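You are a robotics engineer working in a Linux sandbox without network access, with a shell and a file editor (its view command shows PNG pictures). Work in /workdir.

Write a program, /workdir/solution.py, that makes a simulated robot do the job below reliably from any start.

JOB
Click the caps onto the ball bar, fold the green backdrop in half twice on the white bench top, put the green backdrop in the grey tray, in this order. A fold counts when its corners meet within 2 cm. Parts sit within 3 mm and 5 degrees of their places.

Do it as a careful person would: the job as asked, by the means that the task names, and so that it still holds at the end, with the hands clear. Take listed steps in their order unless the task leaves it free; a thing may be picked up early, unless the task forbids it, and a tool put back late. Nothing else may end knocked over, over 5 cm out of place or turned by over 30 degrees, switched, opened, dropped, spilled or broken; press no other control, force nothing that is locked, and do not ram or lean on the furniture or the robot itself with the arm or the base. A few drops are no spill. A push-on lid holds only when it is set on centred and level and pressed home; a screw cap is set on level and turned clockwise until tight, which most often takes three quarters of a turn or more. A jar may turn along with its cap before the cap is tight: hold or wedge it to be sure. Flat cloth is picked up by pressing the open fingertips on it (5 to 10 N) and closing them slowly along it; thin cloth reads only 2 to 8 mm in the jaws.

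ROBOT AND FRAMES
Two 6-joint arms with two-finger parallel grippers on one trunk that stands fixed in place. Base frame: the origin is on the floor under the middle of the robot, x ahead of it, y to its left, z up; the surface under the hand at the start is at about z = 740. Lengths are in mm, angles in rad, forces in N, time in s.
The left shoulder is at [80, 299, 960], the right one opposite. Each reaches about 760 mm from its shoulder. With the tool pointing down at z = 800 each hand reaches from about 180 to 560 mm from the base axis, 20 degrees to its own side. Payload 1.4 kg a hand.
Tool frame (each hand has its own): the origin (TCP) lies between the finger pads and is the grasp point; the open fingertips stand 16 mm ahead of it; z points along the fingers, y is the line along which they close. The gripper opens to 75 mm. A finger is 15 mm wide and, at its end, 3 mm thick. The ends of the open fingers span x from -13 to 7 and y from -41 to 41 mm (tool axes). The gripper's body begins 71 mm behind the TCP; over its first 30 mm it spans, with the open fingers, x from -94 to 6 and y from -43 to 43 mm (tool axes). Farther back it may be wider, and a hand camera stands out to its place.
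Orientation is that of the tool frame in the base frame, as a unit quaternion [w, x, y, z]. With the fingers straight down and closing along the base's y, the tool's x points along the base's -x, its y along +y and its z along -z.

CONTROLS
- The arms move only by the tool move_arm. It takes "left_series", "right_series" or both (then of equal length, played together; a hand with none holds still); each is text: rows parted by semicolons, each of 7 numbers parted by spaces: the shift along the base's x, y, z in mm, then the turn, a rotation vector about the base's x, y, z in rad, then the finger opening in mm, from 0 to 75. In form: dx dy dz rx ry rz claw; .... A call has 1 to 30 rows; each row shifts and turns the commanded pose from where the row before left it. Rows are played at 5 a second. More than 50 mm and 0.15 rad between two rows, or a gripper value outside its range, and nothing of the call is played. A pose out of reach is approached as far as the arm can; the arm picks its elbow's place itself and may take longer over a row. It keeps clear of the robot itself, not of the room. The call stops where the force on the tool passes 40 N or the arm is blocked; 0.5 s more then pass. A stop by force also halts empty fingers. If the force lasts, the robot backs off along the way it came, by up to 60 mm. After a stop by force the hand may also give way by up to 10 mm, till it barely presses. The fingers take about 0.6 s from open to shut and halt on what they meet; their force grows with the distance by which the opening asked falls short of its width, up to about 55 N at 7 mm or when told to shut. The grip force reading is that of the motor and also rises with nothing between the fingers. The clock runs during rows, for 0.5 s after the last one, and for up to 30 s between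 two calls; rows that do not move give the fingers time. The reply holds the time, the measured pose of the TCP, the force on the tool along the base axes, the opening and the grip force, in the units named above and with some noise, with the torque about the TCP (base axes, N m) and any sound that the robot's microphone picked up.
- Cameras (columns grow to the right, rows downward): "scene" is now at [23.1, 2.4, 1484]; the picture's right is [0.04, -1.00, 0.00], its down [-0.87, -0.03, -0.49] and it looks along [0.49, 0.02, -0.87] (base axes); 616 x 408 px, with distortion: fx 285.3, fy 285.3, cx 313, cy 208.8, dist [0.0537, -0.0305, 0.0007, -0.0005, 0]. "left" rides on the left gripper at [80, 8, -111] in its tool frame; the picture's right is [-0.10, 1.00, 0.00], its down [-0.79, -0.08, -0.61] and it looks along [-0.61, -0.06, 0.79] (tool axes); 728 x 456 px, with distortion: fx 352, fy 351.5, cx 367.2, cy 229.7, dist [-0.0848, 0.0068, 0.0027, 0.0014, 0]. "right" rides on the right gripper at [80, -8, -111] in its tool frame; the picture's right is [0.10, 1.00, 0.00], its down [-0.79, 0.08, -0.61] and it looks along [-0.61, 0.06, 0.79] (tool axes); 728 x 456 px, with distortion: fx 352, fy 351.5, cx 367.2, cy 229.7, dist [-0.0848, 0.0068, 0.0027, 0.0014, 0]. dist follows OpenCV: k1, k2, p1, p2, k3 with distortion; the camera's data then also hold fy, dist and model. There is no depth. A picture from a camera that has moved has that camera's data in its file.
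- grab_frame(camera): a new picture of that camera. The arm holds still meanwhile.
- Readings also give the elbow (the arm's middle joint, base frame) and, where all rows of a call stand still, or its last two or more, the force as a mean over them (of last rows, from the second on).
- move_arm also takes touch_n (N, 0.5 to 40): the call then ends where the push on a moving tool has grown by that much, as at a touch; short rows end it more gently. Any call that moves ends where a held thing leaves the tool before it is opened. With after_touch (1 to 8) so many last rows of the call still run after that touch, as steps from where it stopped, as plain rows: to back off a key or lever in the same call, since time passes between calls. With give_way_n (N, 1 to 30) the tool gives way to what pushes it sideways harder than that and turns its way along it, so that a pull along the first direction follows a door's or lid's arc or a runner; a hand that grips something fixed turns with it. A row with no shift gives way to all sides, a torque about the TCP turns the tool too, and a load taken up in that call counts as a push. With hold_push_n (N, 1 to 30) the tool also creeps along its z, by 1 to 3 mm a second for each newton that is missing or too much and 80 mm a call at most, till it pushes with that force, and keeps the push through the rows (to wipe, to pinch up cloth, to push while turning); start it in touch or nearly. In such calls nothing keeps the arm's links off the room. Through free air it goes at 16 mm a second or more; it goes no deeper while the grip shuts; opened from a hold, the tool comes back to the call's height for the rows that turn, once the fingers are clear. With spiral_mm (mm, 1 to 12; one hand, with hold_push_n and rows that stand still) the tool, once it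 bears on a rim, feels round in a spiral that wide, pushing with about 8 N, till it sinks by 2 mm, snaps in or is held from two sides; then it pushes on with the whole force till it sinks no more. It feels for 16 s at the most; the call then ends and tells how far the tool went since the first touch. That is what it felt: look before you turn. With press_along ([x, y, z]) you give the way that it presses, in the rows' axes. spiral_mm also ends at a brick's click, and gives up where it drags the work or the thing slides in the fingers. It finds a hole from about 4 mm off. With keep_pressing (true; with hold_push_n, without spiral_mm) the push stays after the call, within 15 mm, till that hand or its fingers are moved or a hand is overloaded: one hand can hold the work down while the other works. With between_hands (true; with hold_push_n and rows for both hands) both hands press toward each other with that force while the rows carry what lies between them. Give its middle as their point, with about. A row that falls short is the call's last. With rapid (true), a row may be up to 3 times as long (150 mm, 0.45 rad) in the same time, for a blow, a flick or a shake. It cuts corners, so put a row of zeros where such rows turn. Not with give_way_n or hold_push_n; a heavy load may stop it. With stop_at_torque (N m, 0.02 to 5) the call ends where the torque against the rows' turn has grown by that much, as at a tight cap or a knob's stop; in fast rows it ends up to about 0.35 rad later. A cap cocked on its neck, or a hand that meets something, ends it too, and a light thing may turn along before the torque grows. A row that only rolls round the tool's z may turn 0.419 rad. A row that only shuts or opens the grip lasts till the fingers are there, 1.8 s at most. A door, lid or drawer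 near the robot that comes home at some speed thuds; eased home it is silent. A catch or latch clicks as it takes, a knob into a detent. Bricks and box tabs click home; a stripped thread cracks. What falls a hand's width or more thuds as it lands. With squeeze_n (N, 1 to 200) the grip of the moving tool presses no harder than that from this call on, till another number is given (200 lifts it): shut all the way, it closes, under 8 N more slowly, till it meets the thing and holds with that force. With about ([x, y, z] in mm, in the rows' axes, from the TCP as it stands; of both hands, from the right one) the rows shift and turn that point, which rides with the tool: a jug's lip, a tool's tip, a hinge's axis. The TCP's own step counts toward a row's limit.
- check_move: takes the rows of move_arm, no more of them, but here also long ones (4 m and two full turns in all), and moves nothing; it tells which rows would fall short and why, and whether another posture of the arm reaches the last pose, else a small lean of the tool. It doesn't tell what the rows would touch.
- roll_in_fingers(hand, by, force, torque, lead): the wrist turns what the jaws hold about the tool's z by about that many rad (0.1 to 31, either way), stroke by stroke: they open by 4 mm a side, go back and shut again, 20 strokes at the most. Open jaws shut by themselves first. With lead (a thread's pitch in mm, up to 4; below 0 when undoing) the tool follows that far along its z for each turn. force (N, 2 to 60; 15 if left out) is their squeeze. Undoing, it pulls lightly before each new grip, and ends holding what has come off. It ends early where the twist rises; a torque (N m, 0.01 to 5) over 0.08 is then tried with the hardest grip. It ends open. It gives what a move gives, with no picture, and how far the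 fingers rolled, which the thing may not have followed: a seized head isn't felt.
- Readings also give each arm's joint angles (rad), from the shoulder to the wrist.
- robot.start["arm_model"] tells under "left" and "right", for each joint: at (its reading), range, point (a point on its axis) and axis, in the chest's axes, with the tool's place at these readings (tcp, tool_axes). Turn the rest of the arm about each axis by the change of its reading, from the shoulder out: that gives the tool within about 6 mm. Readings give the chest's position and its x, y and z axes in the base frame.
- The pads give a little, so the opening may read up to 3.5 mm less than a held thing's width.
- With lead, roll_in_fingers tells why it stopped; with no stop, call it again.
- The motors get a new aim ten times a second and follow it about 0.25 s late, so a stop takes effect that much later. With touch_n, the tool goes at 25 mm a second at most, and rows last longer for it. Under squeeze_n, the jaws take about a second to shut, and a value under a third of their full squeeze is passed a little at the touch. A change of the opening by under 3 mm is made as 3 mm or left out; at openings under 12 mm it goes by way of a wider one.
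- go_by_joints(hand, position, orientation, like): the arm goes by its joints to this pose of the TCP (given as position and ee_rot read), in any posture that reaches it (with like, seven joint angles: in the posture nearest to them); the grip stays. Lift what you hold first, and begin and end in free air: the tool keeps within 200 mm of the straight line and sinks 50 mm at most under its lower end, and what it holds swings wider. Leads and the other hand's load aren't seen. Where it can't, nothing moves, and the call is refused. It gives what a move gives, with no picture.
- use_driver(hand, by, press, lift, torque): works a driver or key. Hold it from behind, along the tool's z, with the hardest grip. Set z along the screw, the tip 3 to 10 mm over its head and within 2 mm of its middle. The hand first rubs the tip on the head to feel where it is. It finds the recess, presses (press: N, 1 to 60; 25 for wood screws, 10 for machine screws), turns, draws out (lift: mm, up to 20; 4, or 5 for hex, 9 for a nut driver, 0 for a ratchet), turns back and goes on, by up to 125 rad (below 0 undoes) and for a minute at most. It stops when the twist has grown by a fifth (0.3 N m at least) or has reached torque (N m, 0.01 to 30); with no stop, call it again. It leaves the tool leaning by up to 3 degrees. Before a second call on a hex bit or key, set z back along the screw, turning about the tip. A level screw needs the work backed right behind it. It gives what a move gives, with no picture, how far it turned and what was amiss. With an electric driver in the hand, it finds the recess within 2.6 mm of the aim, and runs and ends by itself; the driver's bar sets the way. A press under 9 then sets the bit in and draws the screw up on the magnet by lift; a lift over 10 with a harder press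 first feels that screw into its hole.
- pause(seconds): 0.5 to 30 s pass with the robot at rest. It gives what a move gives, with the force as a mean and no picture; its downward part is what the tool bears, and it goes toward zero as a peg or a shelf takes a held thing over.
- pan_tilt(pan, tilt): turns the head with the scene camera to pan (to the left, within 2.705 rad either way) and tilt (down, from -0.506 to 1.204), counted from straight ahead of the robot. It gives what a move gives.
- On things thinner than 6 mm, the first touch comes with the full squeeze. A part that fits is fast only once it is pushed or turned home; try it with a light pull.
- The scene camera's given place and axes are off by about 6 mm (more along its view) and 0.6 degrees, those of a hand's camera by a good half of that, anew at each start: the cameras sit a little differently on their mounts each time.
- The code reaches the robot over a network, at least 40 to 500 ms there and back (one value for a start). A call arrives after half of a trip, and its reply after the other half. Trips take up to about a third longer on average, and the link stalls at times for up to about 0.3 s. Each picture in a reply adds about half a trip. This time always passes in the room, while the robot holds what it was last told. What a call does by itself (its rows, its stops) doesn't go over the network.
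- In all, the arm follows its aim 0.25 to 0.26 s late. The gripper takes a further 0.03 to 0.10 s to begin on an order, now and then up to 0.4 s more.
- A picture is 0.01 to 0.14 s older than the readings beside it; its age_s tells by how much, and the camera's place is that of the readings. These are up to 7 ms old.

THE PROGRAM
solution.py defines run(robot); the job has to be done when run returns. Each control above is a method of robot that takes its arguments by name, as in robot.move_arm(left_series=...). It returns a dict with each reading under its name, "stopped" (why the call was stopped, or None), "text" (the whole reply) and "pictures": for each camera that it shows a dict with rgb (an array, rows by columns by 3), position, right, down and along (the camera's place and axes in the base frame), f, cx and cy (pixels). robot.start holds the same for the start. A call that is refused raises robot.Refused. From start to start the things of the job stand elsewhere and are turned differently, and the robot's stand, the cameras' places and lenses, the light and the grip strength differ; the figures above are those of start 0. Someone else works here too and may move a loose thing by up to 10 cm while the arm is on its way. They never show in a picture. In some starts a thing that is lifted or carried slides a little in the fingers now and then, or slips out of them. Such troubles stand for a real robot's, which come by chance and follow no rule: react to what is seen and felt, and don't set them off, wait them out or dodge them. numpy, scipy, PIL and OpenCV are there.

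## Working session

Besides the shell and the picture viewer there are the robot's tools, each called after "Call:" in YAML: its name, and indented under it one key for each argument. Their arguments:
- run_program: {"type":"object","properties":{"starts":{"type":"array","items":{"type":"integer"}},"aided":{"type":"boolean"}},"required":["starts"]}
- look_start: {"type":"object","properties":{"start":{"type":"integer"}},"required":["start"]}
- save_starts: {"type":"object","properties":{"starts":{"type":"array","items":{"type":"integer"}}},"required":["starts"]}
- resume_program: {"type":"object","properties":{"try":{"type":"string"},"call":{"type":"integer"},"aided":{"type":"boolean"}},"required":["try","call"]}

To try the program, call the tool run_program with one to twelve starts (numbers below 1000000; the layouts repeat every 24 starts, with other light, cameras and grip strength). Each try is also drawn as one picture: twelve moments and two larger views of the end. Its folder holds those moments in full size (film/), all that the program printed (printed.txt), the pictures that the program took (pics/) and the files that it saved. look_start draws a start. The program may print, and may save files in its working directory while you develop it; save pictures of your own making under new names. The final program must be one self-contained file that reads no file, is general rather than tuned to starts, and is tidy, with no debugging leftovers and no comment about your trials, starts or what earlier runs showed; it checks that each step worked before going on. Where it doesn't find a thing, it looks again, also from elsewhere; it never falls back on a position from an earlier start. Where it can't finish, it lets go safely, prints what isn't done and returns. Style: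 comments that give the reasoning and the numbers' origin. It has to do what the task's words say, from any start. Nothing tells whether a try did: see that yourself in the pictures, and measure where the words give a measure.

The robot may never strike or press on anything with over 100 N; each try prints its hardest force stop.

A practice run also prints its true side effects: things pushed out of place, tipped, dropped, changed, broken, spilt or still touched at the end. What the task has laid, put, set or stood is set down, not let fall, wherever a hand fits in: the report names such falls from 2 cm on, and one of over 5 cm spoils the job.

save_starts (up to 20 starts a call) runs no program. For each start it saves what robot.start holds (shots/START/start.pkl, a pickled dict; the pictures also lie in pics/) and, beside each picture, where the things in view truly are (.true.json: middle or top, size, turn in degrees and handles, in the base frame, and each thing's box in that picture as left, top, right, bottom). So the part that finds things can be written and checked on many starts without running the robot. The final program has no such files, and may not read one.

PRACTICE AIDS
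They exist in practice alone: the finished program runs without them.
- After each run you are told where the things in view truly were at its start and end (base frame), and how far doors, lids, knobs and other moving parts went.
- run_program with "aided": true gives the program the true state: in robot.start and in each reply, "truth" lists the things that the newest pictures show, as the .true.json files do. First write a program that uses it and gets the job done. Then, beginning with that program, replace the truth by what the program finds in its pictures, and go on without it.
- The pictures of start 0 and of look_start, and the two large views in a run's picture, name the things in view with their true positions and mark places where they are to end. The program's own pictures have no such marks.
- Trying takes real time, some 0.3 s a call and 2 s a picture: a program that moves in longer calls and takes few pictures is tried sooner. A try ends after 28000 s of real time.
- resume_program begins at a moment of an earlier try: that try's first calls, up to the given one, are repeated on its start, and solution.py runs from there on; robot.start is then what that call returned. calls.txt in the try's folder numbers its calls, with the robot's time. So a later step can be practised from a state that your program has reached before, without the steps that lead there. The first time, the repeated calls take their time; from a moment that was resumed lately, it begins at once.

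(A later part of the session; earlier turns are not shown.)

```bash
cd /workdir && cat src/e_cloth.py
```

```text
# --------------------------------------------------------------------------------------
# Handling cloth. It is limp, slides easily on the bench but not on itself, and keeps a
# crease wherever it has been pinched; so no pinch is made at a corner that has to lie flat.
# --------------------------------------------------------------------------------------

DEPTH, WIDTH = 308.0, 388.0  # of the open cloth, pulled flat
ONE_LAYER, TWO_LAYERS = 0.8, 2.4  # the jaws read 1.4 to 2 mm on one pinched layer, 3 or more on two
EASY = 10.0  # an ease that is as good as any more
FOLD_HAND = "right"  # makes the second fold, and is the only one that reaches the tray


def on_tips(points, axes, opening=8.0):
    """The pose that has the middle of the fingertips over a point, and their lowest corner at its height."""
    lowest = (grid((-7, 7), (-opening / 2, opening / 2), [16]) @ axes[2]).min()
    return points - np.r_[16 * axes[:2, 2], lowest], axes


def rate_poses(rig, hand, options, opening):
    """For each option, a list of poses, the ease of the hardest of them. A stretched arm
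    cannot press evenly, so the last 15 mm of its reach do not count."""
    poses = tuple(np.array([pose[i] for option in options for pose in option]) for i in (0, 1))
    ease = rig.room.ease(hand, shifted(poses, 6 * UP), opening)
    spare = rig.calibration.motor_angles(hand, poses)[1]
    return np.minimum(np.minimum(ease, spare - 15), EASY).reshape(len(options), -1).min(1)


def easiest(rig, hand, options, opening):
    """The first of the options that is about as easy as any."""
    return options[(rate_poses(rig, hand, options, opening) - 0.1 * np.arange(len(options))).argmax()]


def room_round(room, corners):
    """How far an outline on the bench stays from other things."""
    border = np.linspace(corners, np.roll(corners, -1, 0), 12).reshape(-1, 3)
    return room.distance(raised(border, BENCH_Z + 10)).min()


def press(rig, poses, opening, force, hover=11):
    """Sets the fingertips down at {hand: pose} and leans on them. Gives the poses at the heights reached."""
    rig.lines({hand: [shifted(pose, (hover + z) * UP) for z in (7, 3, 0)] for hand, pose in poses.items()}, 15, opening)
    for hand, pose in poses.items():
        rig.settle(hand, shifted(pose, hover * UP), tries=3)
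    rows = {}
    for hand, pose in poses.items():
        arm = rig.arms[hand]
        rows[hand] = [arm.step_to(arm.angles(shifted(pose, share * hover * UP)), opening) for share in (0.65, 0.3, 0)]
        rows[hand] += [arm.step_to(arm.goal, opening, arm.give(-share * force * UP)) for share in (0.5, 1, 1)]
    rig.play(rows)
    for h, p in poses.items(): P("  press", h, rig.arms[h].pose[0] - p[0], turn_between(p[1], rig.arms[h].pose[1]) / DEG, rig.arms[h].force[2])  #DEV
    return {hand: shifted(pose, (rig.arms[hand].pose[0][2] - pose[0][2]) * UP) for hand, pose in poses.items()}


def lift_off(rig, hands, opening=None):
    """Lets go of the cloth, if an opening is given, and lifts the hands from it."""
    if opening is not None:
        rig.grip({hand: opening for hand in hands}, rows=1)
    rig.lines({hand: [shifted(rig.arms[hand].target, z * UP) for z in (15, 70)] for hand in hands}, 15)


def shut_slowly(rig, hands, opening):
    """Shuts pressed-down fingers 8 mm at a time, so that the cloth between them rises in a ridge."""
    commands = {hand: inverse(hand, *rig.arms[hand].told)[0] for hand in hands}
    for width in [*np.arange(opening - 8, 14, -8), 0]:
        try:
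            rig.grip({hand: width for hand in hands}, rows=1)
        except Stopped:  # the ridge giving way feels to the robot as if a held thing had left it
            rig.play({hand: [rig.arms[hand].rows_to(commands[hand], width)] for hand in hands})


class Hook:
    """A grasp at an edge: one fingertip pins the cloth `bite` mm in, and the other comes along the
    bench from `gap` mm off the edge and pushes the cloth up between them."""

    def __init__(self, edge, inward, lean, bite, gap, thickness, most_tilt):
        self.pin, self.inward, self.lean = edge + bite * inward, inward, lean
        self.bite, self.opening, self.thickness, self.most_tilt = bite, bite + gap, thickness, most_tilt

    def pose(self, width=None):
        """The hand tilts as it shuts, so that one fingertip stays on the cloth and the other on the bench."""
        width = max(self.opening if width is None else width, 4)
        tilt = min(np.arctan(self.thickness / (width + 3)), self.most_tilt)
        axes = turn(tilt * np.cross(self.inward, UP)) @ tool_axes(heading(self.inward) % np.pi - np.pi / 2, self.lean)
        return on_tips(self.pin - width / 2 * np.cos(tilt) * self.inward - UP, axes, width)

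    def set_down(self, rig, force, within):
        """Presses the fingertips down, and again while the hand's camera shows the bite to be
        off by more than `within` mm. False if it does not show the edge between the fingers."""
        arm, aim = rig.arms[FOLD_HAND], self.pose()
        along = np.outer(np.arange(-30, 31, 2), np.cross(self.inward, UP))
        for tries_left in range(4, -1, -1):
            self.sink = press(rig, {FOLD_HAND: aim}, self.opening, force)[FOLD_HAND][0] - aim[0]
            edge = self.pin - self.bite * self.inward + self.sink + 2 * UP + along
            found, good = find_border(rig.look(FOLD_HAND), edge, self.inward, 25)
            if good.sum() < 8:
                return False
            self.pin = self.pin + np.median((found - edge[good, :2]) @ self.inward[:2]) * self.inward
            self.miss = (arm.pose[0] - self.pose()[0]) @ self.inward
            P("  bite", self.bite + self.miss, good.sum())  #DEV
            if abs(self.miss) < within + 0.1 * (4 - tries_left) or not tries_left:
                return True
            rig.line(FOLD_HAND, shifted(aim, 14 * UP))
            aim = shifted(aim, -0.7 * self.miss * self.inward)

    def shut(self, rig, force):
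        """Shuts the fingers while the hand follows them, a row ahead as it lags. Gives the pose reached."""
        arm = rig.arms[FOLD_HAND]
        widths = [*np.arange(self.opening - 4, 11, -4), 0, 0]
        for _ in range(3):
            push = arm.give(self.inward - force * UP)
            try:
                rig.play({FOLD_HAND: [arm.step_to(arm.angles(shifted(self.pose(width - 4), self.sink)), width, push) for width in widths]})
                break
            except Stopped:
                widths = [0, 0]
        return shifted(self.pose(0), self.sink)


def holds_cloth(rig, hands, least=ONE_LAYER):
    return all(rig.arms[hand].width > least for hand in hands)


def carry(rig, ways, step):
    """Takes the held cloth along {hand: poses}; raises Stopped if it has left a hand."""
    rig.lines(ways, step)
    if not holds_cloth(rig, ways):
        raise Stopped("the cloth has slipped out")


# --------------------------------------------------------------------------------------
# The first fold. Both hands pinch the middles of the two sides and lift; the halves then
# hang together with their corners met, and are laid down trailing away from the robot.
# --------------------------------------------------------------------------------------

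PINCH_OPENING, PINCH_INSET = 40.0, 14.0
PINCH_TILTS = np.array([0, 6, 12]) * DEG  # fingers tilted inward reach farther
# The fingertips' way, as (distance beyond the fold's final line, height, forward lean): up till
# the cloth hangs free beyond its final end, then down a ramp that draws the end into its place.
DRAPE = [(169, 154, 22), (202, 174, 26), (198, 155, 26), (115, 128, 22), (40, 36, 25), (15, 8, 35)]
LAST_LEANS = np.array([35, 27, 19])  # the more lean, the flatter the fold is left; near its base an arm has less


def side_pinch(hand, corners, tilt):
    yaw = frame_of(corners)[2]
    spot = from_frame([*corners[[0, 3] if hand == "left" else [1, 2], :2].mean(0), yaw], [0, -SIDE[hand] * PINCH_INSET, CLOTH_Z])
    return on_tips(spot, tool_axes(yaw - SIDE[hand] * np.pi / 2, tilt), PINCH_OPENING)


def drape_poses(hand, fold, span, tilt, last_lean, way=DRAPE):
    """`fold` is the frame at the middle of the fold's final line."""
    return [on_tips(from_frame(fold, [x, SIDE[hand] * span / 2, CLOTH_Z + z]),
                    tool_axes(fold[2] - SIDE[hand] * np.pi / 2, tilt, SIDE[hand] * (lean if z > 50 else min(lean, last_lean)) * DEG), 0)
            for x, z, lean in way]


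def draw_spots(corners):
    """Where each hand presses to draw the open cloth nearer."""
    frame = frame_of(corners)
    return {hand: from_frame(frame, [22 - size_of(corners)[0] / 2, 140 * s, CLOTH_Z]) for hand, s in SIDE.items()}


def plan_pinch(rig, corners):
    """Where the open cloth should lie to be pinched (None if it can stay), and each hand's tilt."""
    room, frame = rig.room, frame_of(corners)
    moves = [(pull, pull * slant, share) for pull in np.arange(25, 151, 12.5) for slant in (-0.3, 0, 0.3) for share in (0, 0.5, 1)]
    places = [from_frame(frame + [-pull, aside, -share * np.clip(frame[2], -pull / 300, pull / 300)], in_frame(frame, corners))
              for pull, aside, share in moves]
    least = min(room_round(room, corners), 15)
    places = [corners] + [place for place in places if room_round(room, place) >= least
                          and room.inside_bench(np.array(list(draw_spots(place).values()))).min() > 12]
    ratings = {hand: rate_poses(rig, hand, [[side_pinch(hand, place, tilt)] for place in places for tilt in PINCH_TILTS],
                                PINCH_OPENING).reshape(len(places), -1) - 10 * PINCH_TILTS for hand in SIDE}
    effort = np.array([np.linalg.norm(place - corners, axis=1).max() for place in places])
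    best = (np.min([r.max(1) for r in ratings.values()], 0) - 0.01 * effort - 2.5 * (effort > 0)).argmax()
    P("  pinch plan", frame / [1, 1, DEG], frame_of(places[best]) / [1, 1, DEG], *[r[i] for i in {0, best} for r in ratings.values()])  #DEV
    return places[best] if best else None, {hand: PINCH_TILTS[ratings[hand][best].argmax()] for hand in SIDE}


def draw_near(rig, corners, place):
    """Slides the open cloth to a place under two shut hands; pulled by its near edge, it stays flat."""
    ways = {}
    for hand, s in SIDE.items():
        ways[hand] = easiest(rig, hand, [[on_tips(draw_spots(c)[hand], tool_axes(frame_of(c)[2] - s * yaw * DEG, lean * DEG))
                                          for c in (corners, place)] for lean in (0, 15) for yaw in (45, 90, 0)], 0)
        rig.travel(hand, shifted(ways[hand][0], 60 * UP), 0)
    if not all(lies_at(rig.look(hand), corners) for hand in SIDE):
        return
    pressed = press(rig, {hand: way[0] for hand, way in ways.items()}, 0, 6)
    rows = {hand: [] for hand in SIDE}
    for share in [*np.linspace(0, 1, int(np.abs(place - corners).max() / 5) + 2), 1]:
        for hand, arm in rig.arms.items():
            pose = shifted(blend(*ways[hand], share), pressed[hand][0] - ways[hand][0][0])
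            rows[hand].append(arm.step_to(arm.angles(pose), 0, arm.give(-6 * UP)))
    rig.play(rows)
    lift_off(rig, SIDE)


def plan_strip(rig, corners, span, tilts):
    """Each hand's way to lay the strip down where it suits both folds best, and the strip's heading."""
    room, middle = rig.room, frame_of(corners)
    folds = grid(np.arange(270, 440, 12), middle[1] + np.arange(-90, 91, 10), np.arange(-16, 9, 4) * DEG)
    strips = [rectangle([*from_frame(fold, [DEPTH / 4, 0, 0])[:2], fold[2]], DEPTH / 2, WIDTH) for fold in folds]
    free = np.array([min(room_round(room, strip) - 15, room.inside_bench(strip).min()) for strip in strips])
    some = np.argsort(-np.minimum(free, 18) + 0.01 * np.abs(folds[:, 0] - 330))[:min(300, max((free > 0).sum(), 10))]
    leans = {hand: np.array([rate_poses(rig, hand, [drape_poses(hand, folds[k], span, tilts[hand], lean, DRAPE[1::4]) for k in some], 0)
                             - 0.4 * (LAST_LEANS[0] - lean) for lean in LAST_LEANS]) for hand in SIDE}
    ratings = [leans[hand].max(0) for hand in SIDE]
    ratings.append(np.max([rate_poses(rig, FOLD_HAND, [second_fold_poses(room, strips[k], lean)[0] for k in some], 20) - 30 * lean
                           for lean in END_LEANS], 0))
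    ratings.append(np.minimum(free[some] / 1.8, EASY))
    cost = 0.01 * np.abs(folds[some, 1] - middle[1]) + 0.005 * np.abs(folds[some, 0] - 330) + 2 * np.abs(folds[some, 2])
    best = (np.min(ratings, 0) + 0.2 * np.sum(ratings, 0) - cost).argmax()
    fold = folds[some[best]]
    P("  strip plan", fold / [1, 1, DEG], np.array(ratings)[:, best], len(some), [LAST_LEANS[leans[h][:, best].argmax()].item() for h in SIDE])  #DEV
    return {hand: drape_poses(hand, fold, span, tilts[hand], LAST_LEANS[leans[hand][:, best].argmax()]) for hand in SIDE}, fold[2]


def fingertips(arm):
    return arm.pose[0] + 16 * arm.pose[1][:, 2]


def off_middle(rig, corners):
    """For each hand, how far the middle of its side lies beyond its fingertips, as its own camera
    sees it; infinite where that does not see both the near and the far edge."""
    misses = {}
    for hand, ends in (("left", [0, 3]), ("right", [1, 2])):
        tips = fingertips(rig.arms[hand])
        found, seen = fit_outline(rig.look(hand), corners, 16, tips[2])
        misses[hand] = (found[ends].mean(0) - tips) @ level(frame_of(corners)[2]) if {NEAR, FAR} <= seen else np.inf
        P("  middle", hand, round(misses[hand], 1), round(np.linalg.norm(np.diff(found[ends], axis=0)), 1))  #DEV
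    return misses


def pinch_sides(rig, corners, tilts, fussy):
    """Pinches the middles of the cloth's sides. A ridge that rises off the middle would leave the
    corners twice as far apart, so the hands check it before and after. True if both hold."""
    aims, ahead = {hand: side_pinch(hand, corners, tilts[hand]) for hand in SIDE}, level(frame_of(corners)[2])
    for tries_left in (2, 1, 0):
        press(rig, aims, PINCH_OPENING, 11, hover=9)
        misses = off_middle(rig, corners)
        if np.isinf(list(misses.values())).any():
            if fussy or not all(lies_at(rig.look(hand), corners) for hand in SIDE):
                return lift_off(rig, SIDE)
            break
        if np.abs(list(misses.values())).max() < 2.5 or not tries_left:
            break
        rig.lines({hand: [shifted(aim, 14 * UP)] for hand, aim in aims.items()})
        aims = {hand: shifted(aim, 0.7 * misses[hand] * ahead) for hand, aim in aims.items()}
    shut_slowly(rig, SIDE, PINCH_OPENING)
    st(rig, "  pinched")  #DEV
    gathered = corners + np.outer([1, 1, -1, -1], 14 * ahead)  # the ridge takes up 28 mm
    if holds_cloth(rig, SIDE) and (not fussy or np.abs(list(off_middle(rig, gathered).values())).max() < 4):
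        return True
    return lift_off(rig, SIDE, PINCH_OPENING)


def fold_once(rig, corners, fussy):
    calibration = rig.calibration
    place, tilts = plan_pinch(rig, corners)
    if place is not None:
        return draw_near(rig, corners, place)
    for hand in SIDE:
        rig.travel(hand, shifted(side_pinch(hand, corners, tilts[hand]), 70 * UP), PINCH_OPENING)
    views = [rig.look(hand) for hand in SIDE]
    seen = [calibration.see_cloth(view) for view in views]
    corners = raised(calibration.cloth)
    P("  hover", seen, [getattr(v, "cloth_fit", 0) for v in views], [lies_at(v, corners) for v in views], off(rig, corners))  #DEV
    if not (any(seen) and all(lies_at(view, corners) for view in views)):
        return  # it has been moved
    if not pinch_sides(rig, corners, tilts, fussy):
        return
    # The hands also take up any wrinkle: sagging, the cloth would drag on the bench.
    span = np.linalg.norm(fingertips(rig.arms["left"]) - fingertips(rig.arms["right"])) + np.clip(WIDTH - size_of(corners)[1], 0, 12) - 2
    carry(rig, {hand: [shifted(rig.arms[hand].target, 30 * UP)] for hand in SIDE}, 15)
    ways, yaw = plan_strip(rig, corners, span, tilts)
    carry(rig, {hand: way[:2] for hand, way in ways.items()}, 20)
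    rig.note(rig.robot.pause(seconds=1))  # for the swinging to die down
    st(rig, "  hang"); rig.look("scene"); meet(rig, f"  span{span:.0f}")  #DEV
    for part, step in ((slice(2, 4), 10), (slice(4, 5), 20), (slice(5, 6), 10)):
        carry(rig, {hand: way[part] for hand, way in ways.items()}, step)
    rig.grip({hand: 30 for hand in SIDE}, rows=1)
    rig.lines({hand: [shifted(way[-1], z * UP - 25 * level(yaw)) for z in (25, 90)] for hand, way in ways.items()})


# --------------------------------------------------------------------------------------
# The second fold. One hand takes the strip's right end and lays it onto the left end.
# --------------------------------------------------------------------------------------

END_BITE, END_GAP = 40.3, 9.7
END_INSET = 72.0  # from the far edge; nearer to the corners, the crease would bend them up
END_LEANS = np.array([0, 4, 8, 12]) * DEG  # upright is best, but leaning forward reaches farther
SLIDE = 115.0  # by how much the strip follows the hand as its end is lifted
# The fold forms where the hanging end meets the bench when it swings over, and does not roll
# on after that. This height of the fingertips then puts the fold in the strip's middle.
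TURN_HEIGHT = 197.0
# The fingertips' way from there, as (distance past their final place, height, lean to the left).
LAY = [(-125, TURN_HEIGHT - 25, 3), (-30, 45, 10), (13, 14, 12)]
AIM_X = 4.0


def far_frame(corners, k):
    """The frame at a far corner of an outline, with the far side along its y."""
    return np.r_[corners[k][:2], heading(corners[3] - corners[2]) - np.pi / 2]


def end_hook(corners, lean):
    edge = corners[2] + END_INSET * unit(corners[1] - corners[2])
    return Hook(edge, level(far_frame(corners, 2)[2] + np.pi / 2), lean, END_BITE, END_GAP, 2.0, 6 * DEG)


def lay_pose(end, y, z, side, lean):
    """`end` is the far_frame at the strip's left end."""
    return on_tips(from_frame(end, [AIM_X - END_INSET, y - END_BITE, CLOTH_Z + z]), tool_axes(end[2], lean, side * DEG))


def second_fold_poses(room, strip, lean, share=1.0):
    """The hardest poses of the second fold, and how far the hand draws the strip toward the tray:
    this share of what it may. The fold stays 50 mm off the rim, to leave room for a finger."""
    gap = in_frame(room.tray, (strip[[0, 3]] + strip[[1, 2]]) / 2)[:, 1].min() - TRAY_HALF[1]
    draw = share * np.clip(gap - SLIDE - 80, 0, 120)
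    end = far_frame(strip - (SLIDE + draw) * unit(strip[3] - strip[2]), 3)
    return [end_hook(strip, lean).pose(), lay_pose(end, *LAY[0], lean + 6 * DEG), lay_pose(end, *LAY[-1], lean + 6 * DEG)], draw


def least_lean(rig, pose_for, lean):
    """Of the poses that lean forward at least this much, the most upright one that is in reach."""
    poses = [pose_for(lean + more) for more in np.arange(0, 30, 2) * DEG]
    return poses[(np.minimum(rate_poses(rig, FOLD_HAND, [[pose] for pose in poses], 20), 2) - 0.01 * np.arange(len(poses))).argmax()]


def look_at_sides(rig, corners, doubt, sides):
    """The outline as the folding hand's camera sees it, or else the scene camera; None unless these sides show."""
    for camera in (FOLD_HAND, "scene"):
        view = rig.look(camera)
        found, seen = fit_outline(view, corners, doubt)
        P("  sides", camera, seen, (found - corners)[:, :2].ravel(), off(rig, found))  #DEV
        if sides <= seen:
            return found
    return None


def fold_again(rig, corners):
    # The hanging end turns with the fingers, so their lean is kept as even as the arm's reach allows.
    plans = [(lean, *second_fold_poses(rig.room, corners, lean, share)) for lean in END_LEANS for share in (0.25, 0.5, 0.75, 1)]
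    ratings = rate_poses(rig, FOLD_HAND, [poses for _, poses, _ in plans], 20)
    lean, _, draw = plans[(np.minimum(ratings, 7) - 0.1 * np.arange(len(plans))).argmax()]
    rig.travel(FOLD_HAND, shifted(end_hook(corners, lean + 3 * DEG).pose(), 80 * UP), END_BITE + END_GAP)
    corners = look_at_sides(rig, corners, 20, {RIGHT, FAR})
    if corners is None:
        return
    hook, yaw = end_hook(corners, lean), far_frame(corners, 2)[2]
    if not hook.set_down(rig, 13, 0.7):
        return lift_off(rig, [FOLD_HAND])
    pose = hook.shut(rig, 13)
    rig.line(FOLD_HAND, shifted(pose, 30 * UP))
    rig.look(FOLD_HAND); meet(rig, f"  hooked L{lean / DEG:.0f} draw{draw:.0f} r{ratings.max():.0f} miss{hook.miss:.1f} w{rig.arms[FOLD_HAND].width}")  #DEV
    if not holds_cloth(rig, [FOLD_HAND], TWO_LAYERS) or rig.arms[FOLD_HAND].width > 6:
        rig.line(FOLD_HAND, shifted(pose, 8 * UP))
        return lift_off(rig, [FOLD_HAND], hook.opening)
    tips = raised(hook.pin) - draw * hook.inward
    carry(rig, {FOLD_HAND: [least_lean(rig, lambda a: on_tips(tips + TURN_HEIGHT * UP, tool_axes(yaw, a)), lean + 3 * DEG)]}, 20)
    flat = corners - (SLIDE + draw) * hook.inward  # only the strip's left end still lies flat
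    flat[1:3] = flat[[0, 3]] - 150 * hook.inward
    flat = look_at_sides(rig, flat, 45, {LEFT, FAR})
    if flat is None:
        raise Stopped("the strip's other end is not to be seen")
    end = far_frame(flat, 3)
    x, y, _ = in_frame(end, tips)
    meet(rig, f"  turn x{x + END_INSET:.0f} y{y:.0f} rot{(end[2] - yaw) / DEG:.0f}")  #DEV
    way = [least_lean(rig, lambda a: lay_pose(end, *step, a), lean + more * DEG)
           for step, more in zip([(y + END_BITE, TURN_HEIGHT, 0), *LAY], (3, 6, 6, 6))]
    carry(rig, {FOLD_HAND: way}, 12)
    rig.look(FOLD_HAND); meet(rig, f"  down {[round(np.arcsin(p[1][0, 2]) / DEG) for p in way]}")  #DEV
    rig.grip({FOLD_HAND: 24}, rows=1)
    left = level(end[2] + np.pi / 2)
    rig.line(FOLD_HAND, *(shifted(way[-1], z * UP + y * left) for y, z in ((8, 10), (24, 25))), step=8)
    lift_off(rig, [FOLD_HAND])


# The grasp leaves the flap's end turned back. It is stroked out toward the far corner, then twice
# toward the near one: (the pin's distance from the far edge and from the open end, the stroke's slant).
STROKES = [(25, 78, 0), (59, 105, 45), (99, 65, 45)]


def stroke(rig, corners, depth, back, slant):
    """Strokes the packet flat: one finger pins it, and the other sweeps away from it as the grip opens."""
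    arm, end = rig.arms[FOLD_HAND], far_frame(corners, 3)
    yaw = end[2] + slant * DEG

    def poses(lean):
        axes = turn(3 * DEG * level(yaw)) @ tool_axes(yaw, lean)  # the sweeping finger rides a little higher
        pin = on_tips(from_frame(end, [-depth, -back, corners[3][2] + 5]), axes)
        return [shifted(pin, axes[:, 1] * width / 2) for width in (4, OPEN)]

    leans = np.arange(0, 42, 3) * DEG
    shut, spread = poses(leans[(rate_poses(rig, FOLD_HAND, [poses(lean) for lean in leans], OPEN) - leans).argmax()])
    rig.travel(FOLD_HAND, shifted(shut, 50 * UP), 0)
    sink = press(rig, {FOLD_HAND: shut}, 0, 5, hover=14)[FOLD_HAND][0] - shut[0]
    push = arm.give(-5 * UP)
    rig.play({FOLD_HAND: [arm.step_to(arm.angles(shifted(blend(shut, spread, (width - 4) / (OPEN - 4)), sink)), width, push)
                          for width in (*np.arange(12, OPEN, 5), OPEN - 1)]})
    lift_off(rig, [FOLD_HAND])


# --------------------------------------------------------------------------------------
# Into the tray. The packet is drawn over the rim by its second fold, about half lifted:
# hanging free it would fall open, and drawn flat it would take the light tray along.
# --------------------------------------------------------------------------------------

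FOLD_BITE, FOLD_GAP, FOLD_LEAN, FOLD_INSET = 52.0, 12.0, 5 * DEG, 77.0
STOW_SIDE, FOLD_THICK = -35, 4.7
STOW = [(170, 110, 1), (105, 128, 1), (55, 128, 1), (12, 95, 1), (-30, 40, 1), (-55, 12, 0.33)]  # the fingertips' y in the tray's frame, and height


def track_tray(rig, view):
    """Notes where a view shows the tray. True if it does."""
    room = rig.room
    # Until it has been seen, the tray is sought at the other end of the work place from the bar.
    found = find_tray(view, from_frame(room.frame, [30, -630, 0]) if room.tray is None else room.tray)
    P("  tray", view.camera, found is not None and found / [1, 1, DEG], view.tray_fit)  #DEV
    room.tray = room.tray if found is None else found
    return found is not None


def in_tray(room, view, corners):
    """Whether all of an outline is seen through the tray's opening."""
    eye = view.pose[0]
    at_rim = eye + (corners - eye) * (eye[2] - TRAY_RIM) / (eye[2] - CLOTH_Z)
    return (np.abs(in_frame(room.tray, at_rim)[:, :2]) < TRAY_HALF + 5).all()


def fold_hook(room, corners):
    edge = corners[2] + FOLD_INSET * unit(corners[1] - corners[2])
    floor = TRAY_FLOOR - BENCH_Z if in_frame(room.tray, edge)[1] < TRAY_HALF[1] else 0
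    return Hook(edge + floor * UP, level(frame_of(corners)[2] + np.pi / 2), FOLD_LEAN, FOLD_BITE, FOLD_GAP, FOLD_THICK, 12 * DEG)


def stow(rig, corners, least):
    room, opening = rig.room, FOLD_BITE + FOLD_GAP
    rig.travel(FOLD_HAND, shifted(fold_hook(room, corners).pose(), 80 * UP), opening)
    corners = look_at_sides(rig, corners, 20, {RIGHT})
    if corners is None:
        return
    hook = fold_hook(room, corners)
    if not hook.set_down(rig, 14, 2):
        return lift_off(rig, [FOLD_HAND])
    pose = hook.shut(rig, 14)
    rig.look(FOLD_HAND); meet(rig, f"  slung w{rig.arms[FOLD_HAND].width}")  #DEV
    if not holds_cloth(rig, [FOLD_HAND], least):
        return lift_off(rig, [FOLD_HAND], opening)
    x, y, _ = in_frame(room.tray, hook.pin)
    lane = (x + DEPTH / 4 - FOLD_INSET) / 2
    way = []
    for along, z, share in [(y - 3, 20, 0.5), (y - 40, 80, 1)] + [step for step in STOW if step[0] < y - 50]:
        tips = from_frame(room.tray, [lane + (x - lane) * np.clip((along - 92) / max(y - 92, 1), 0, 1), along, CLOTH_Z + z])
        way.append(least_lean(rig, lambda a: on_tips(tips, tool_axes(room.tray[2], a, share * STOW_SIDE * DEG)), FOLD_LEAN))
    carry(rig, {FOLD_HAND: way[:2]}, 15); rig.look(FOLD_HAND); meet(rig, f"  up {[round(np.arcsin(p[1][0, 2]) / DEG) for p in way]}"); way = way[2:]  #DEV
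    carry(rig, {FOLD_HAND: way}, 15)
    lift_off(rig, [FOLD_HAND], 26)


# --------------------------------------------------------------------------------------
# The cloth's part of the job
# --------------------------------------------------------------------------------------

def survey_cloth(rig):
    """Finds the tray and the cloth with the scene camera: the view, the cloth's outline and how well it is filled."""
    rig.go_home(*SIDE)
    for pan, tilt in HEAD_TURNS:
        rig.turn_head(pan, tilt)
        view = rig.look("scene")
        track_bar(rig, view)
        found = find_cloth(view, rig.room.inside_bench)
        if (track_tray(rig, view) or rig.room.tray is not None) and found is not None:
            return view, fit_outline(view, found[0], 12)[0], found[1]
    raise Failure("the backdrop or the tray was not found")


def count_folds(corners, fill):
    """How often the cloth is folded in half, going by its outline; None if it has some other shape."""
    for folds, size in enumerate([(DEPTH, WIDTH), (DEPTH / 2, WIDTH), (DEPTH / 2, WIDTH / 2)]):
        if fill > 0.8 and np.abs(size_of(corners) - size).max() < 35:
            return folds
    return None


def calibrate_on_cloth(rig):
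    """Calibrates the right arm, and ties it to the left one, on the open cloth's corners."""
    for hand, count in (("left", 3), ("right", 7)):
        target = from_frame(frame_of(raised(rig.calibration.cloth)), [-30, 90 * SIDE[hand], CLOTH_Z])
        done = calibrate(rig, hand, target, rig.calibration.see_cloth, count, (270, 340), 1.6)
        rig.go_home(hand)
        if not done:
            return False
    return True


def fold_and_stow(rig, done):
    """Does whatever the look of the cloth calls for, until it lies in the tray; notes its progress in `done`."""
    calibrated, strokes, stows = False, [], 0
    for turn_number in range(24):
        try:
            view, corners, fill = survey_cloth(rig)
            folds = count_folds(corners, fill)
            P("survey", rig.reply["time"], folds, frame_of(corners) / [1, 1, DEG], size_of(corners), round(fill, 2)); meet(rig, f"  true{len(strokes)}")  #DEV
            dump(rig, f"state{turn_number}.pkl", calibrated=calibrated)  #DEV
            if folds == 0:
                rig.calibration.set_landmark("cloth", corners[:, :2], 6.0)
                rig.calibration.see_cloth(view)
                calibrated = calibrated or calibrate_on_cloth(rig)
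                if calibrated:
                    fold_once(rig, raised(rig.calibration.cloth), turn_number < 4)
            elif folds == 1:
                strokes = list(STROKES)
                fold_again(rig, corners)
            elif folds is None:
                raise Failure("the backdrop is rumpled")
            elif strokes:
                stroke(rig, corners, *strokes.pop(0))
            else:
                done.add("fold")
                if in_tray(rig.room, view, corners):
                    return done.add("stow")
                stows += 1
                stow(rig, corners, 5.5 if stows < 3 else ONE_LAYER)
        except Stopped as stop:
            P("STOPPED", stop)  #DEV
            let_go(rig)
    raise Failure("the backdrop would not keep its shape")
```

```bash
cd /workdir && cat xdev2.py xend.py x70.py sum.py src/f_main.py
```

```text
#DEV helpers appended to experiments
import pickle,sys,time
np.set_printoptions(precision=1,suppress=True,linewidth=190)
_f=None
def P(*a):
    global _f
    if _f is None:_f=open('log.txt','w')
    print(*a,file=_f,flush=True)
def T(rig,name): return [t for t in (getattr(rig,'truth',None) or []) if t['name']==name]
def dump(rig,name='state.pkl',**more):
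    pickle.dump((rig.calibration.__dict__,{h:{k:v for k,v in a.__dict__.items() if k!='calibration'} for h,a in rig.arms.items()},more),open(name,'wb'));pickle.dump({k:v for k,v in rig.room.__dict__.items() if k!='calibration'},open(name+'.room','wb'))
def restore(robot,path):
    rig=Rig(robot);d=pickle.load(open(path,'rb'));rig.calibration.__dict__.update(d[0])
    for h in SIDE:rig.arms[h].__dict__.update(d[1][h])
    rig.room.__dict__.update(pickle.load(open(path+'.room','rb')))
    rig.note(robot.start);rig.more=d[2];return rig
def cloth(rig):
    c=T(rig,'green backdrop');return np.array(c[0]['own_corners']) if c else None
def st(rig,tag,hands=SIDE):
    P(tag,'t',rig.reply['time'],*[f"{h[0]} e{(rig.arms[h].pose[0]-rig.arms[h].target[0]).round()} w{rig.arms[h].width}" for h in hands])
def off(rig,corners):
    C=cloth(rig)
    if C is None:return ''
    d=corners[:,None,:2]-C[:,:2];k=np.linalg.norm(d,axis=2).argmin(1);return [d[i,k[i]].round().astype(int).tolist() if np.linalg.norm(d[i,k[i]])<40 else '' for i in range(4)]
def meet(rig,tag):
    C=cloth(rig)
    if C is None:return
    D=np.linalg.norm(C[:,None]-C,axis=-1);top=T(rig,'green backdrop')[0]['top_z']
    if D.max()<120:P(tag,C[0].astype(int).tolist(),[(C[k]-C[0]).astype(int).tolist() for k in(1,2,3)],'MAX',int(D.max()),'top',top)
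    elif D[0,3]<120:P(tag,C[:2,:2].astype(int).tolist(),(C[3]-C[0]).astype(int).tolist(),(C[2]-C[1]).astype(int).tolist(),'top',top)
    else:P(tag,C[:,:2].astype(int).tolist(),'top',top)
def seecloth(rig,view):
    k=rig.calibration.see_cloth(view);rig.seen=getattr(rig,'seen',[])+[(view.camera[0],k,round(float(getattr(view,'cloth_fit',(0,0))[1])))];return k
def capst(rig,tag):pass
_note=Rig.note
KNOWN=('stops so far','time','left_','right_','chest','head pan','truth')
def note(self,reply):
    _note(self,reply);self.truth=reply.get('truth') or getattr(self,'truth',None)
    extra=[l[:160] for l in reply['text'].splitlines() if not l.startswith(KNOWN) and 'joints allow' not in l]
    if extra and extra!=['taken']:P('  REPLY',reply['time'],extra)
    return reply
Rig.note=note
_look=Rig.look
def look(self,camera):
    v=_look(self,camera);self.truth=v.truth or getattr(self,'truth',None);self.views=[];return v
Rig.look=look
def variant(L):
    import os
    n=int(open('/workdir/cnt').read()) if os.path.exists('/workdir/cnt') else 0
    open('/workdir/cnt','w').write(str(n+1));P('VARIANT',n,L[n%len(L)]);return L[n%len(L)]
def watch(rig,h,target,yaw,lean,side,dist,off=20):
    axes=tool_axes(yaw*DEG,lean*DEG,side*DEG);m=rig.calibration.mount[h][0];ray=np.array([-np.sin(off*DEG),-0.05*SIDE[h],np.cos(off*DEG)])
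    rig.travel(h,(np.asarray(target,float)-axes@(m+dist*ray),axes),75)
def restore2(robot,path):
    rig=Rig(robot);d=pickle.load(open(path,'rb'));rig.calibration.__dict__.update(d[0])
    rig.room.__dict__.update(pickle.load(open(path+'.room','rb')))
    rig.note(robot.start)
    for h,a in rig.arms.items():a.adrift=True;a.opening=min(75,round(a.width));rig.anchor(h)
    return rig
def pinch_log(rig,corners,tips):
    vs=[rig.look(h) for h in SIDE];C=cloth(rig)
    if C is None:return
    u=level(frame_of(corners)[2]);o=[]
    for (a,b),t,v in zip(((0,3),(1,2)),tips,vs):
        f,seen=fit_outline(v,corners+np.outer([1,1,-1,-1],14*u),14)
        o.append((round(((C[a]+C[b])/2-t)@u,1),round(((C[a]+C[b])/2-(corners[a]+corners[b])/2)@u,1),round(((f[a]+f[b])/2-t)@u,1),sorted(seen)))
    P('  asym',o)
def by_start(L):
    import os
    S=int(os.getcwd().split('start')[-1]);kw={}
    for starts,k in L:
        if S in starts:kw.update(k)
    globals().update(kw);P('VARIANT',kw)
_run=run
def run(robot):
    import traceback
    try:_run(robot)
    except Exception as e:P('EXC',repr(e)[:200],[f'{f.name}:{f.line[:70]}' for f in traceback.extract_tb(e.__traceback__)[1:3]])
def run(robot):
    by_start(VAR)
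    rig=Rig(robot);get_bearings(rig)
    fold_and_stow(rig,set())
import sys,glob,re,ast
# sum.py RUN: one line per start: fold 1, hook width, bench, tray, troubles
for d in sorted(glob.glob(f'runs/{sys.argv[1]}_*'),key=lambda d:int(d.split('start')[1])):
    L=open(d+'/log.txt').read().splitlines();o=[];bite='';nb=0;mid=0
    for i,l in enumerate(L):
        l=l.strip()
        if l.startswith('VARIANT'):o.append(','.join(f'{v}' for v in eval(l[8:]).values())[:30])
        if l.startswith('bite'):bite=l.split()[1][:4];nb+=1
        if l.startswith("middle"):mid+=.5
        if l.startswith('hooked'):
            o.append(f'F1x{mid:.0f}'+''.join(re.findall(r'\] (\[[^\[\]]*\]) (\[[^\[\]]*\])',L[[j for j in range(i) if L[j].strip().startswith('true')][-1]])[0]).replace(' ','')+' '+re.search(r'L\d+',l)[0]+f' b{bite}x{nb}'+re.search(r' w[\d.]+',l)[0]);nb=0
        if l.startswith('slung'):o.append(f'b{bite} '+re.search(r'w[\d.]+',l)[0])
        if l.startswith('true0') and 'MAX' in l:o.append(re.search(r'\[(\[.*\])\] MAX',l)[1].replace(' ','').replace('],[',' ')[1:-1]+'='+re.search(r'MAX (\d+)',l)[1]+'/'+str(int(float(l.split()[-1]))-740))
        if re.match('STOPPED|EXC|FAILED|REPLY',l) and 'snap' not in l:o.append(l[:70])
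    q=[]
    for x in o:
        if q and q[-1][0]==x:q[-1][1]+=1
        else:q.append([x,1])
    print(d.split('start')[1]+':',' | '.join(x+(f' x{n}' if n>1 else '') for x,n in q)[:330])


# --------------------------------------------------------------------------------------
# The job
# --------------------------------------------------------------------------------------

STEPS = {"caps": "click the caps onto the ball bar", "fold": "fold the backdrop twice", "stow": "put the backdrop in the tray"}


def run(robot):
    rig, done = Rig(robot), set()
    try:
        get_bearings(rig)
        click_caps(rig)
        done.add("caps")
        fold_and_stow(rig, done)
    except (Failure, Stopped, robot.Refused) as trouble:
        P("FAILED", repr(trouble))  #DEV
        print(f"Gave up: {trouble}. Not done:", "; ".join(text for step, text in STEPS.items() if step not in done))
        try:
            let_go(rig)
            rig.go_home(*SIDE)
        except (Stopped, robot.Refused):
            print("A hand could not be taken back to its resting place.")
```

```bash
cd /workdir && for s in 27 33 42 40 25; do echo == $s; grep -A30 slung runs/202_start$s/log.txt | grep -E "slung|  T|where|true0" | cut -c1-150 | head -8; done; grep -n "TRAY_" src/a_base.py src/b_*.py | head -8
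```

```text
== 27
  slung w8.5 [497, 130, 741] [[4, -5, 7], [4, 1, 4], [1, -3, 2]] MAX 9 top 769.0
  Tup [5, 5] [492, 57, 741] [[5, -7, 5], [5, 0, 3], [1, -4, 1]] MAX 9 top 873.0
  Thang [5, 5] [535, -105, 748] [[8, -2, 21], [4, 3, 7], [3, -1, 10]] MAX 22 top 931.0
  Ttouch [5, 5] [542, -136, 745] [[5, -13, 5], [3, -1, 3], [1, -6, 1]] MAX 14 top 889.0
  Tdown [5, 5] [545, -131, 745] [[5, -14, 8], [2, -1, 5], [1, -6, 2]] MAX 16 top 783.0
  true0 [545, -131, 745] [[5, -14, 8], [2, -1, 5], [1, -5, 2]] MAX 16 top 767.0
  true0 [553, -146, 745] [[5, -14, 8], [2, -1, 5], [1, -6, 2]] MAX 16 top 766.0
  true0 [558, -161, 745] [[3, -15, 8], [1, -1, 5], [0, -6, 2]] MAX 17 top 767.0
== 33
  slung w10.4 [552, 47, 741] [[-1, 2, 9], [0, 11, 3], [1, -3, 2]] MAX 14 top 769.0
  Tup [5, 5] [539, -25, 741] [[-1, 0, 7], [-1, 10, 3], [1, -3, 2]] MAX 13 top 871.0
  Thang [5, 5] [557, -187, 750] [[-4, 2, 15], [-4, 4, 1], [-1, 1, 6]] MAX 15 top 930.0
  Ttouch [5, 5] [562, -216, 745] [[-1, -7, 5], [-4, 5, 2], [-1, -3, 2]] MAX 12 top 887.0
  Tdown [5, 5] [562, -215, 745] [[-2, -8, 10], [-5, 4, 4], [-1, -3, 2]] MAX 13 top 781.0
  true0 [561, -214, 745] [[-1, -7, 9], [-4, 5, 4], [0, -3, 2]] MAX 13 top 770.0
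  true0 [571, -230, 745] [[-1, -9, 10], [-3, 3, 4], [0, -3, 2]] MAX 13 top 769.0
  true0 [577, -247, 745] [[-2, -8, 10], [-4, 4, 4], [-1, -3, 2]] MAX 13 top 769.0
== 42
  slung w6.2 [500, 155, 741] [[0, -15, 8], [3, -8, 5], [0, -2, 2]] MAX 17 top 772.0
  Tup [5, 9] [502, 88, 741] [[3, -19, 5], [3, -8, 3], [1, -3, 2]] MAX 19 top 874.0
  Thang [11, 11] [564, -95, 741] [[7, -13, 33], [3, -7, 18], [2, -3, 9]] MAX 36 top 932.0
  Ttouch [9, 5] [557, -120, 745] [[5, -30, 6], [2, -16, 3], [1, -8, 2]] MAX 31 top 893.0
  Tdown [5, 5] [557, -120, 745] [[4, -30, 8], [2, -17, 4], [1, -8, 3]] MAX 31 top 789.0
  true0 [557, -120, 745] [[5, -29, 9], [2, -16, 4], [1, -7, 3]] MAX 30 top 780.0
  true0 [568, -140, 745] [[4, -31, 9], [1, -17, 4], [1, -8, 3]] MAX 32 top 782.0
  true0 [576, -161, 745] [[0, -30, 9], [-1, -17, 4], [-1, -8, 3]] MAX 31 top 786.0
== 40
  slung w4.8 [555, 58, 741] [[0, -4, 10], [2, 0, 6], [-1, -2, 2]] MAX 10 top 770.0
  Tup [5, 5] [529, 17, 741] [[1, -10, 6], [1, 0, 5], [-1, -3, 2]] MAX 11 top 869.0
  Thang [5, 5] [564, -169, 741] [[2, -10, 33], [7, -3, 23], [0, -2, 17]] MAX 34 top 934.0
  Ttouch [5, 5] [573, -192, 745] [[3, -32, 5], [9, -21, 4], [1, -16, 2]] MAX 32 top 889.0
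  Tdown [5, 5] [571, -189, 745] [[7, -34, 9], [10, -21, 6], [2, -15, 3]] MAX 35 top 783.0
  true0 [571, -188, 745] [[7, -33, 9], [11, -21, 6], [2, -16, 3]] MAX 34 top 774.0
  true0 [586, -206, 745] [[1, -23, 10], [8, -22, 5], [1, -16, 3]] MAX 25 top 771.0
  true0 [590, -225, 745] [[1, -21, 8], [7, -21, 5], [0, -15, 3]] MAX 22 top 770.0
== 25
  slung w7.0 [489, 48, 741] [[6, -9, 9], [5, -3, 6], [0, -3, 2]] MAX 14 top 773.0
  Tup [5, 5] [480, -35, 741] [[6, -10, 6], [6, -3, 5], [1, -4, 2]] MAX 13 top 876.0
  Thang [5, 5] [496, -235, 753] [[15, -5, 23], [9, 1, 10], [1, -2, 8]] MAX 27 top 936.0
  Ttouch [5, 5] [509, -275, 745] [[12, -18, 5], [8, -5, 3], [0, -5, 2]] MAX 22 top 894.0
  Tdown [5, 5] [509, -270, 745] [[12, -19, 9], [7, -5, 7], [0, -5, 3]] MAX 24 top 787.0
  true0 [509, -270, 745] [[12, -18, 9], [7, -5, 7], [0, -5, 3]] MAX 23 top 769.0
  true0 [516, -285, 745] [[12, -19, 9], [8, -5, 7], [0, -5, 3]] MAX 24 top 768.0
  true0 [521, -302, 745] [[9, -20, 9], [6, -6, 5], [-1, -5, 2]] MAX 23 top 767.0
src/b_vision.py:356:TRAY_HALF, TRAY_FLOOR, TRAY_RIM = np.array([145.0, 125.0]), BENCH_Z + 4, BENCH_Z + 25
src/b_vision.py:483:    return from_frame(tray, np.vstack([grid((-a, a), (-b, b), (BENCH_Z, TRAY_RIM)) for a, b in TRAY_HALF - 7 * np.eye(2)]))
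src/b_vision.py:493:        x, y = (ring * (TRAY_HALF + margin)).T
src/b_vision.py:494:        points = np.stack([poses[:, :1] + c * x - s * y, poses[:, 1:2] + s * x + c * y, 0 * c * x + TRAY_RIM - 10], -1)
src/b_zroom.py:92:            found.append(np.maximum(box_distance(local, (*-TRAY_HALF, 0), (*TRAY_HALF, TRAY_RIM)),
src/b_zroom.py:93:                                    -box_distance(local, (*(4 - TRAY_HALF), 0), (*(TRAY_HALF - 4), 2000))))
```

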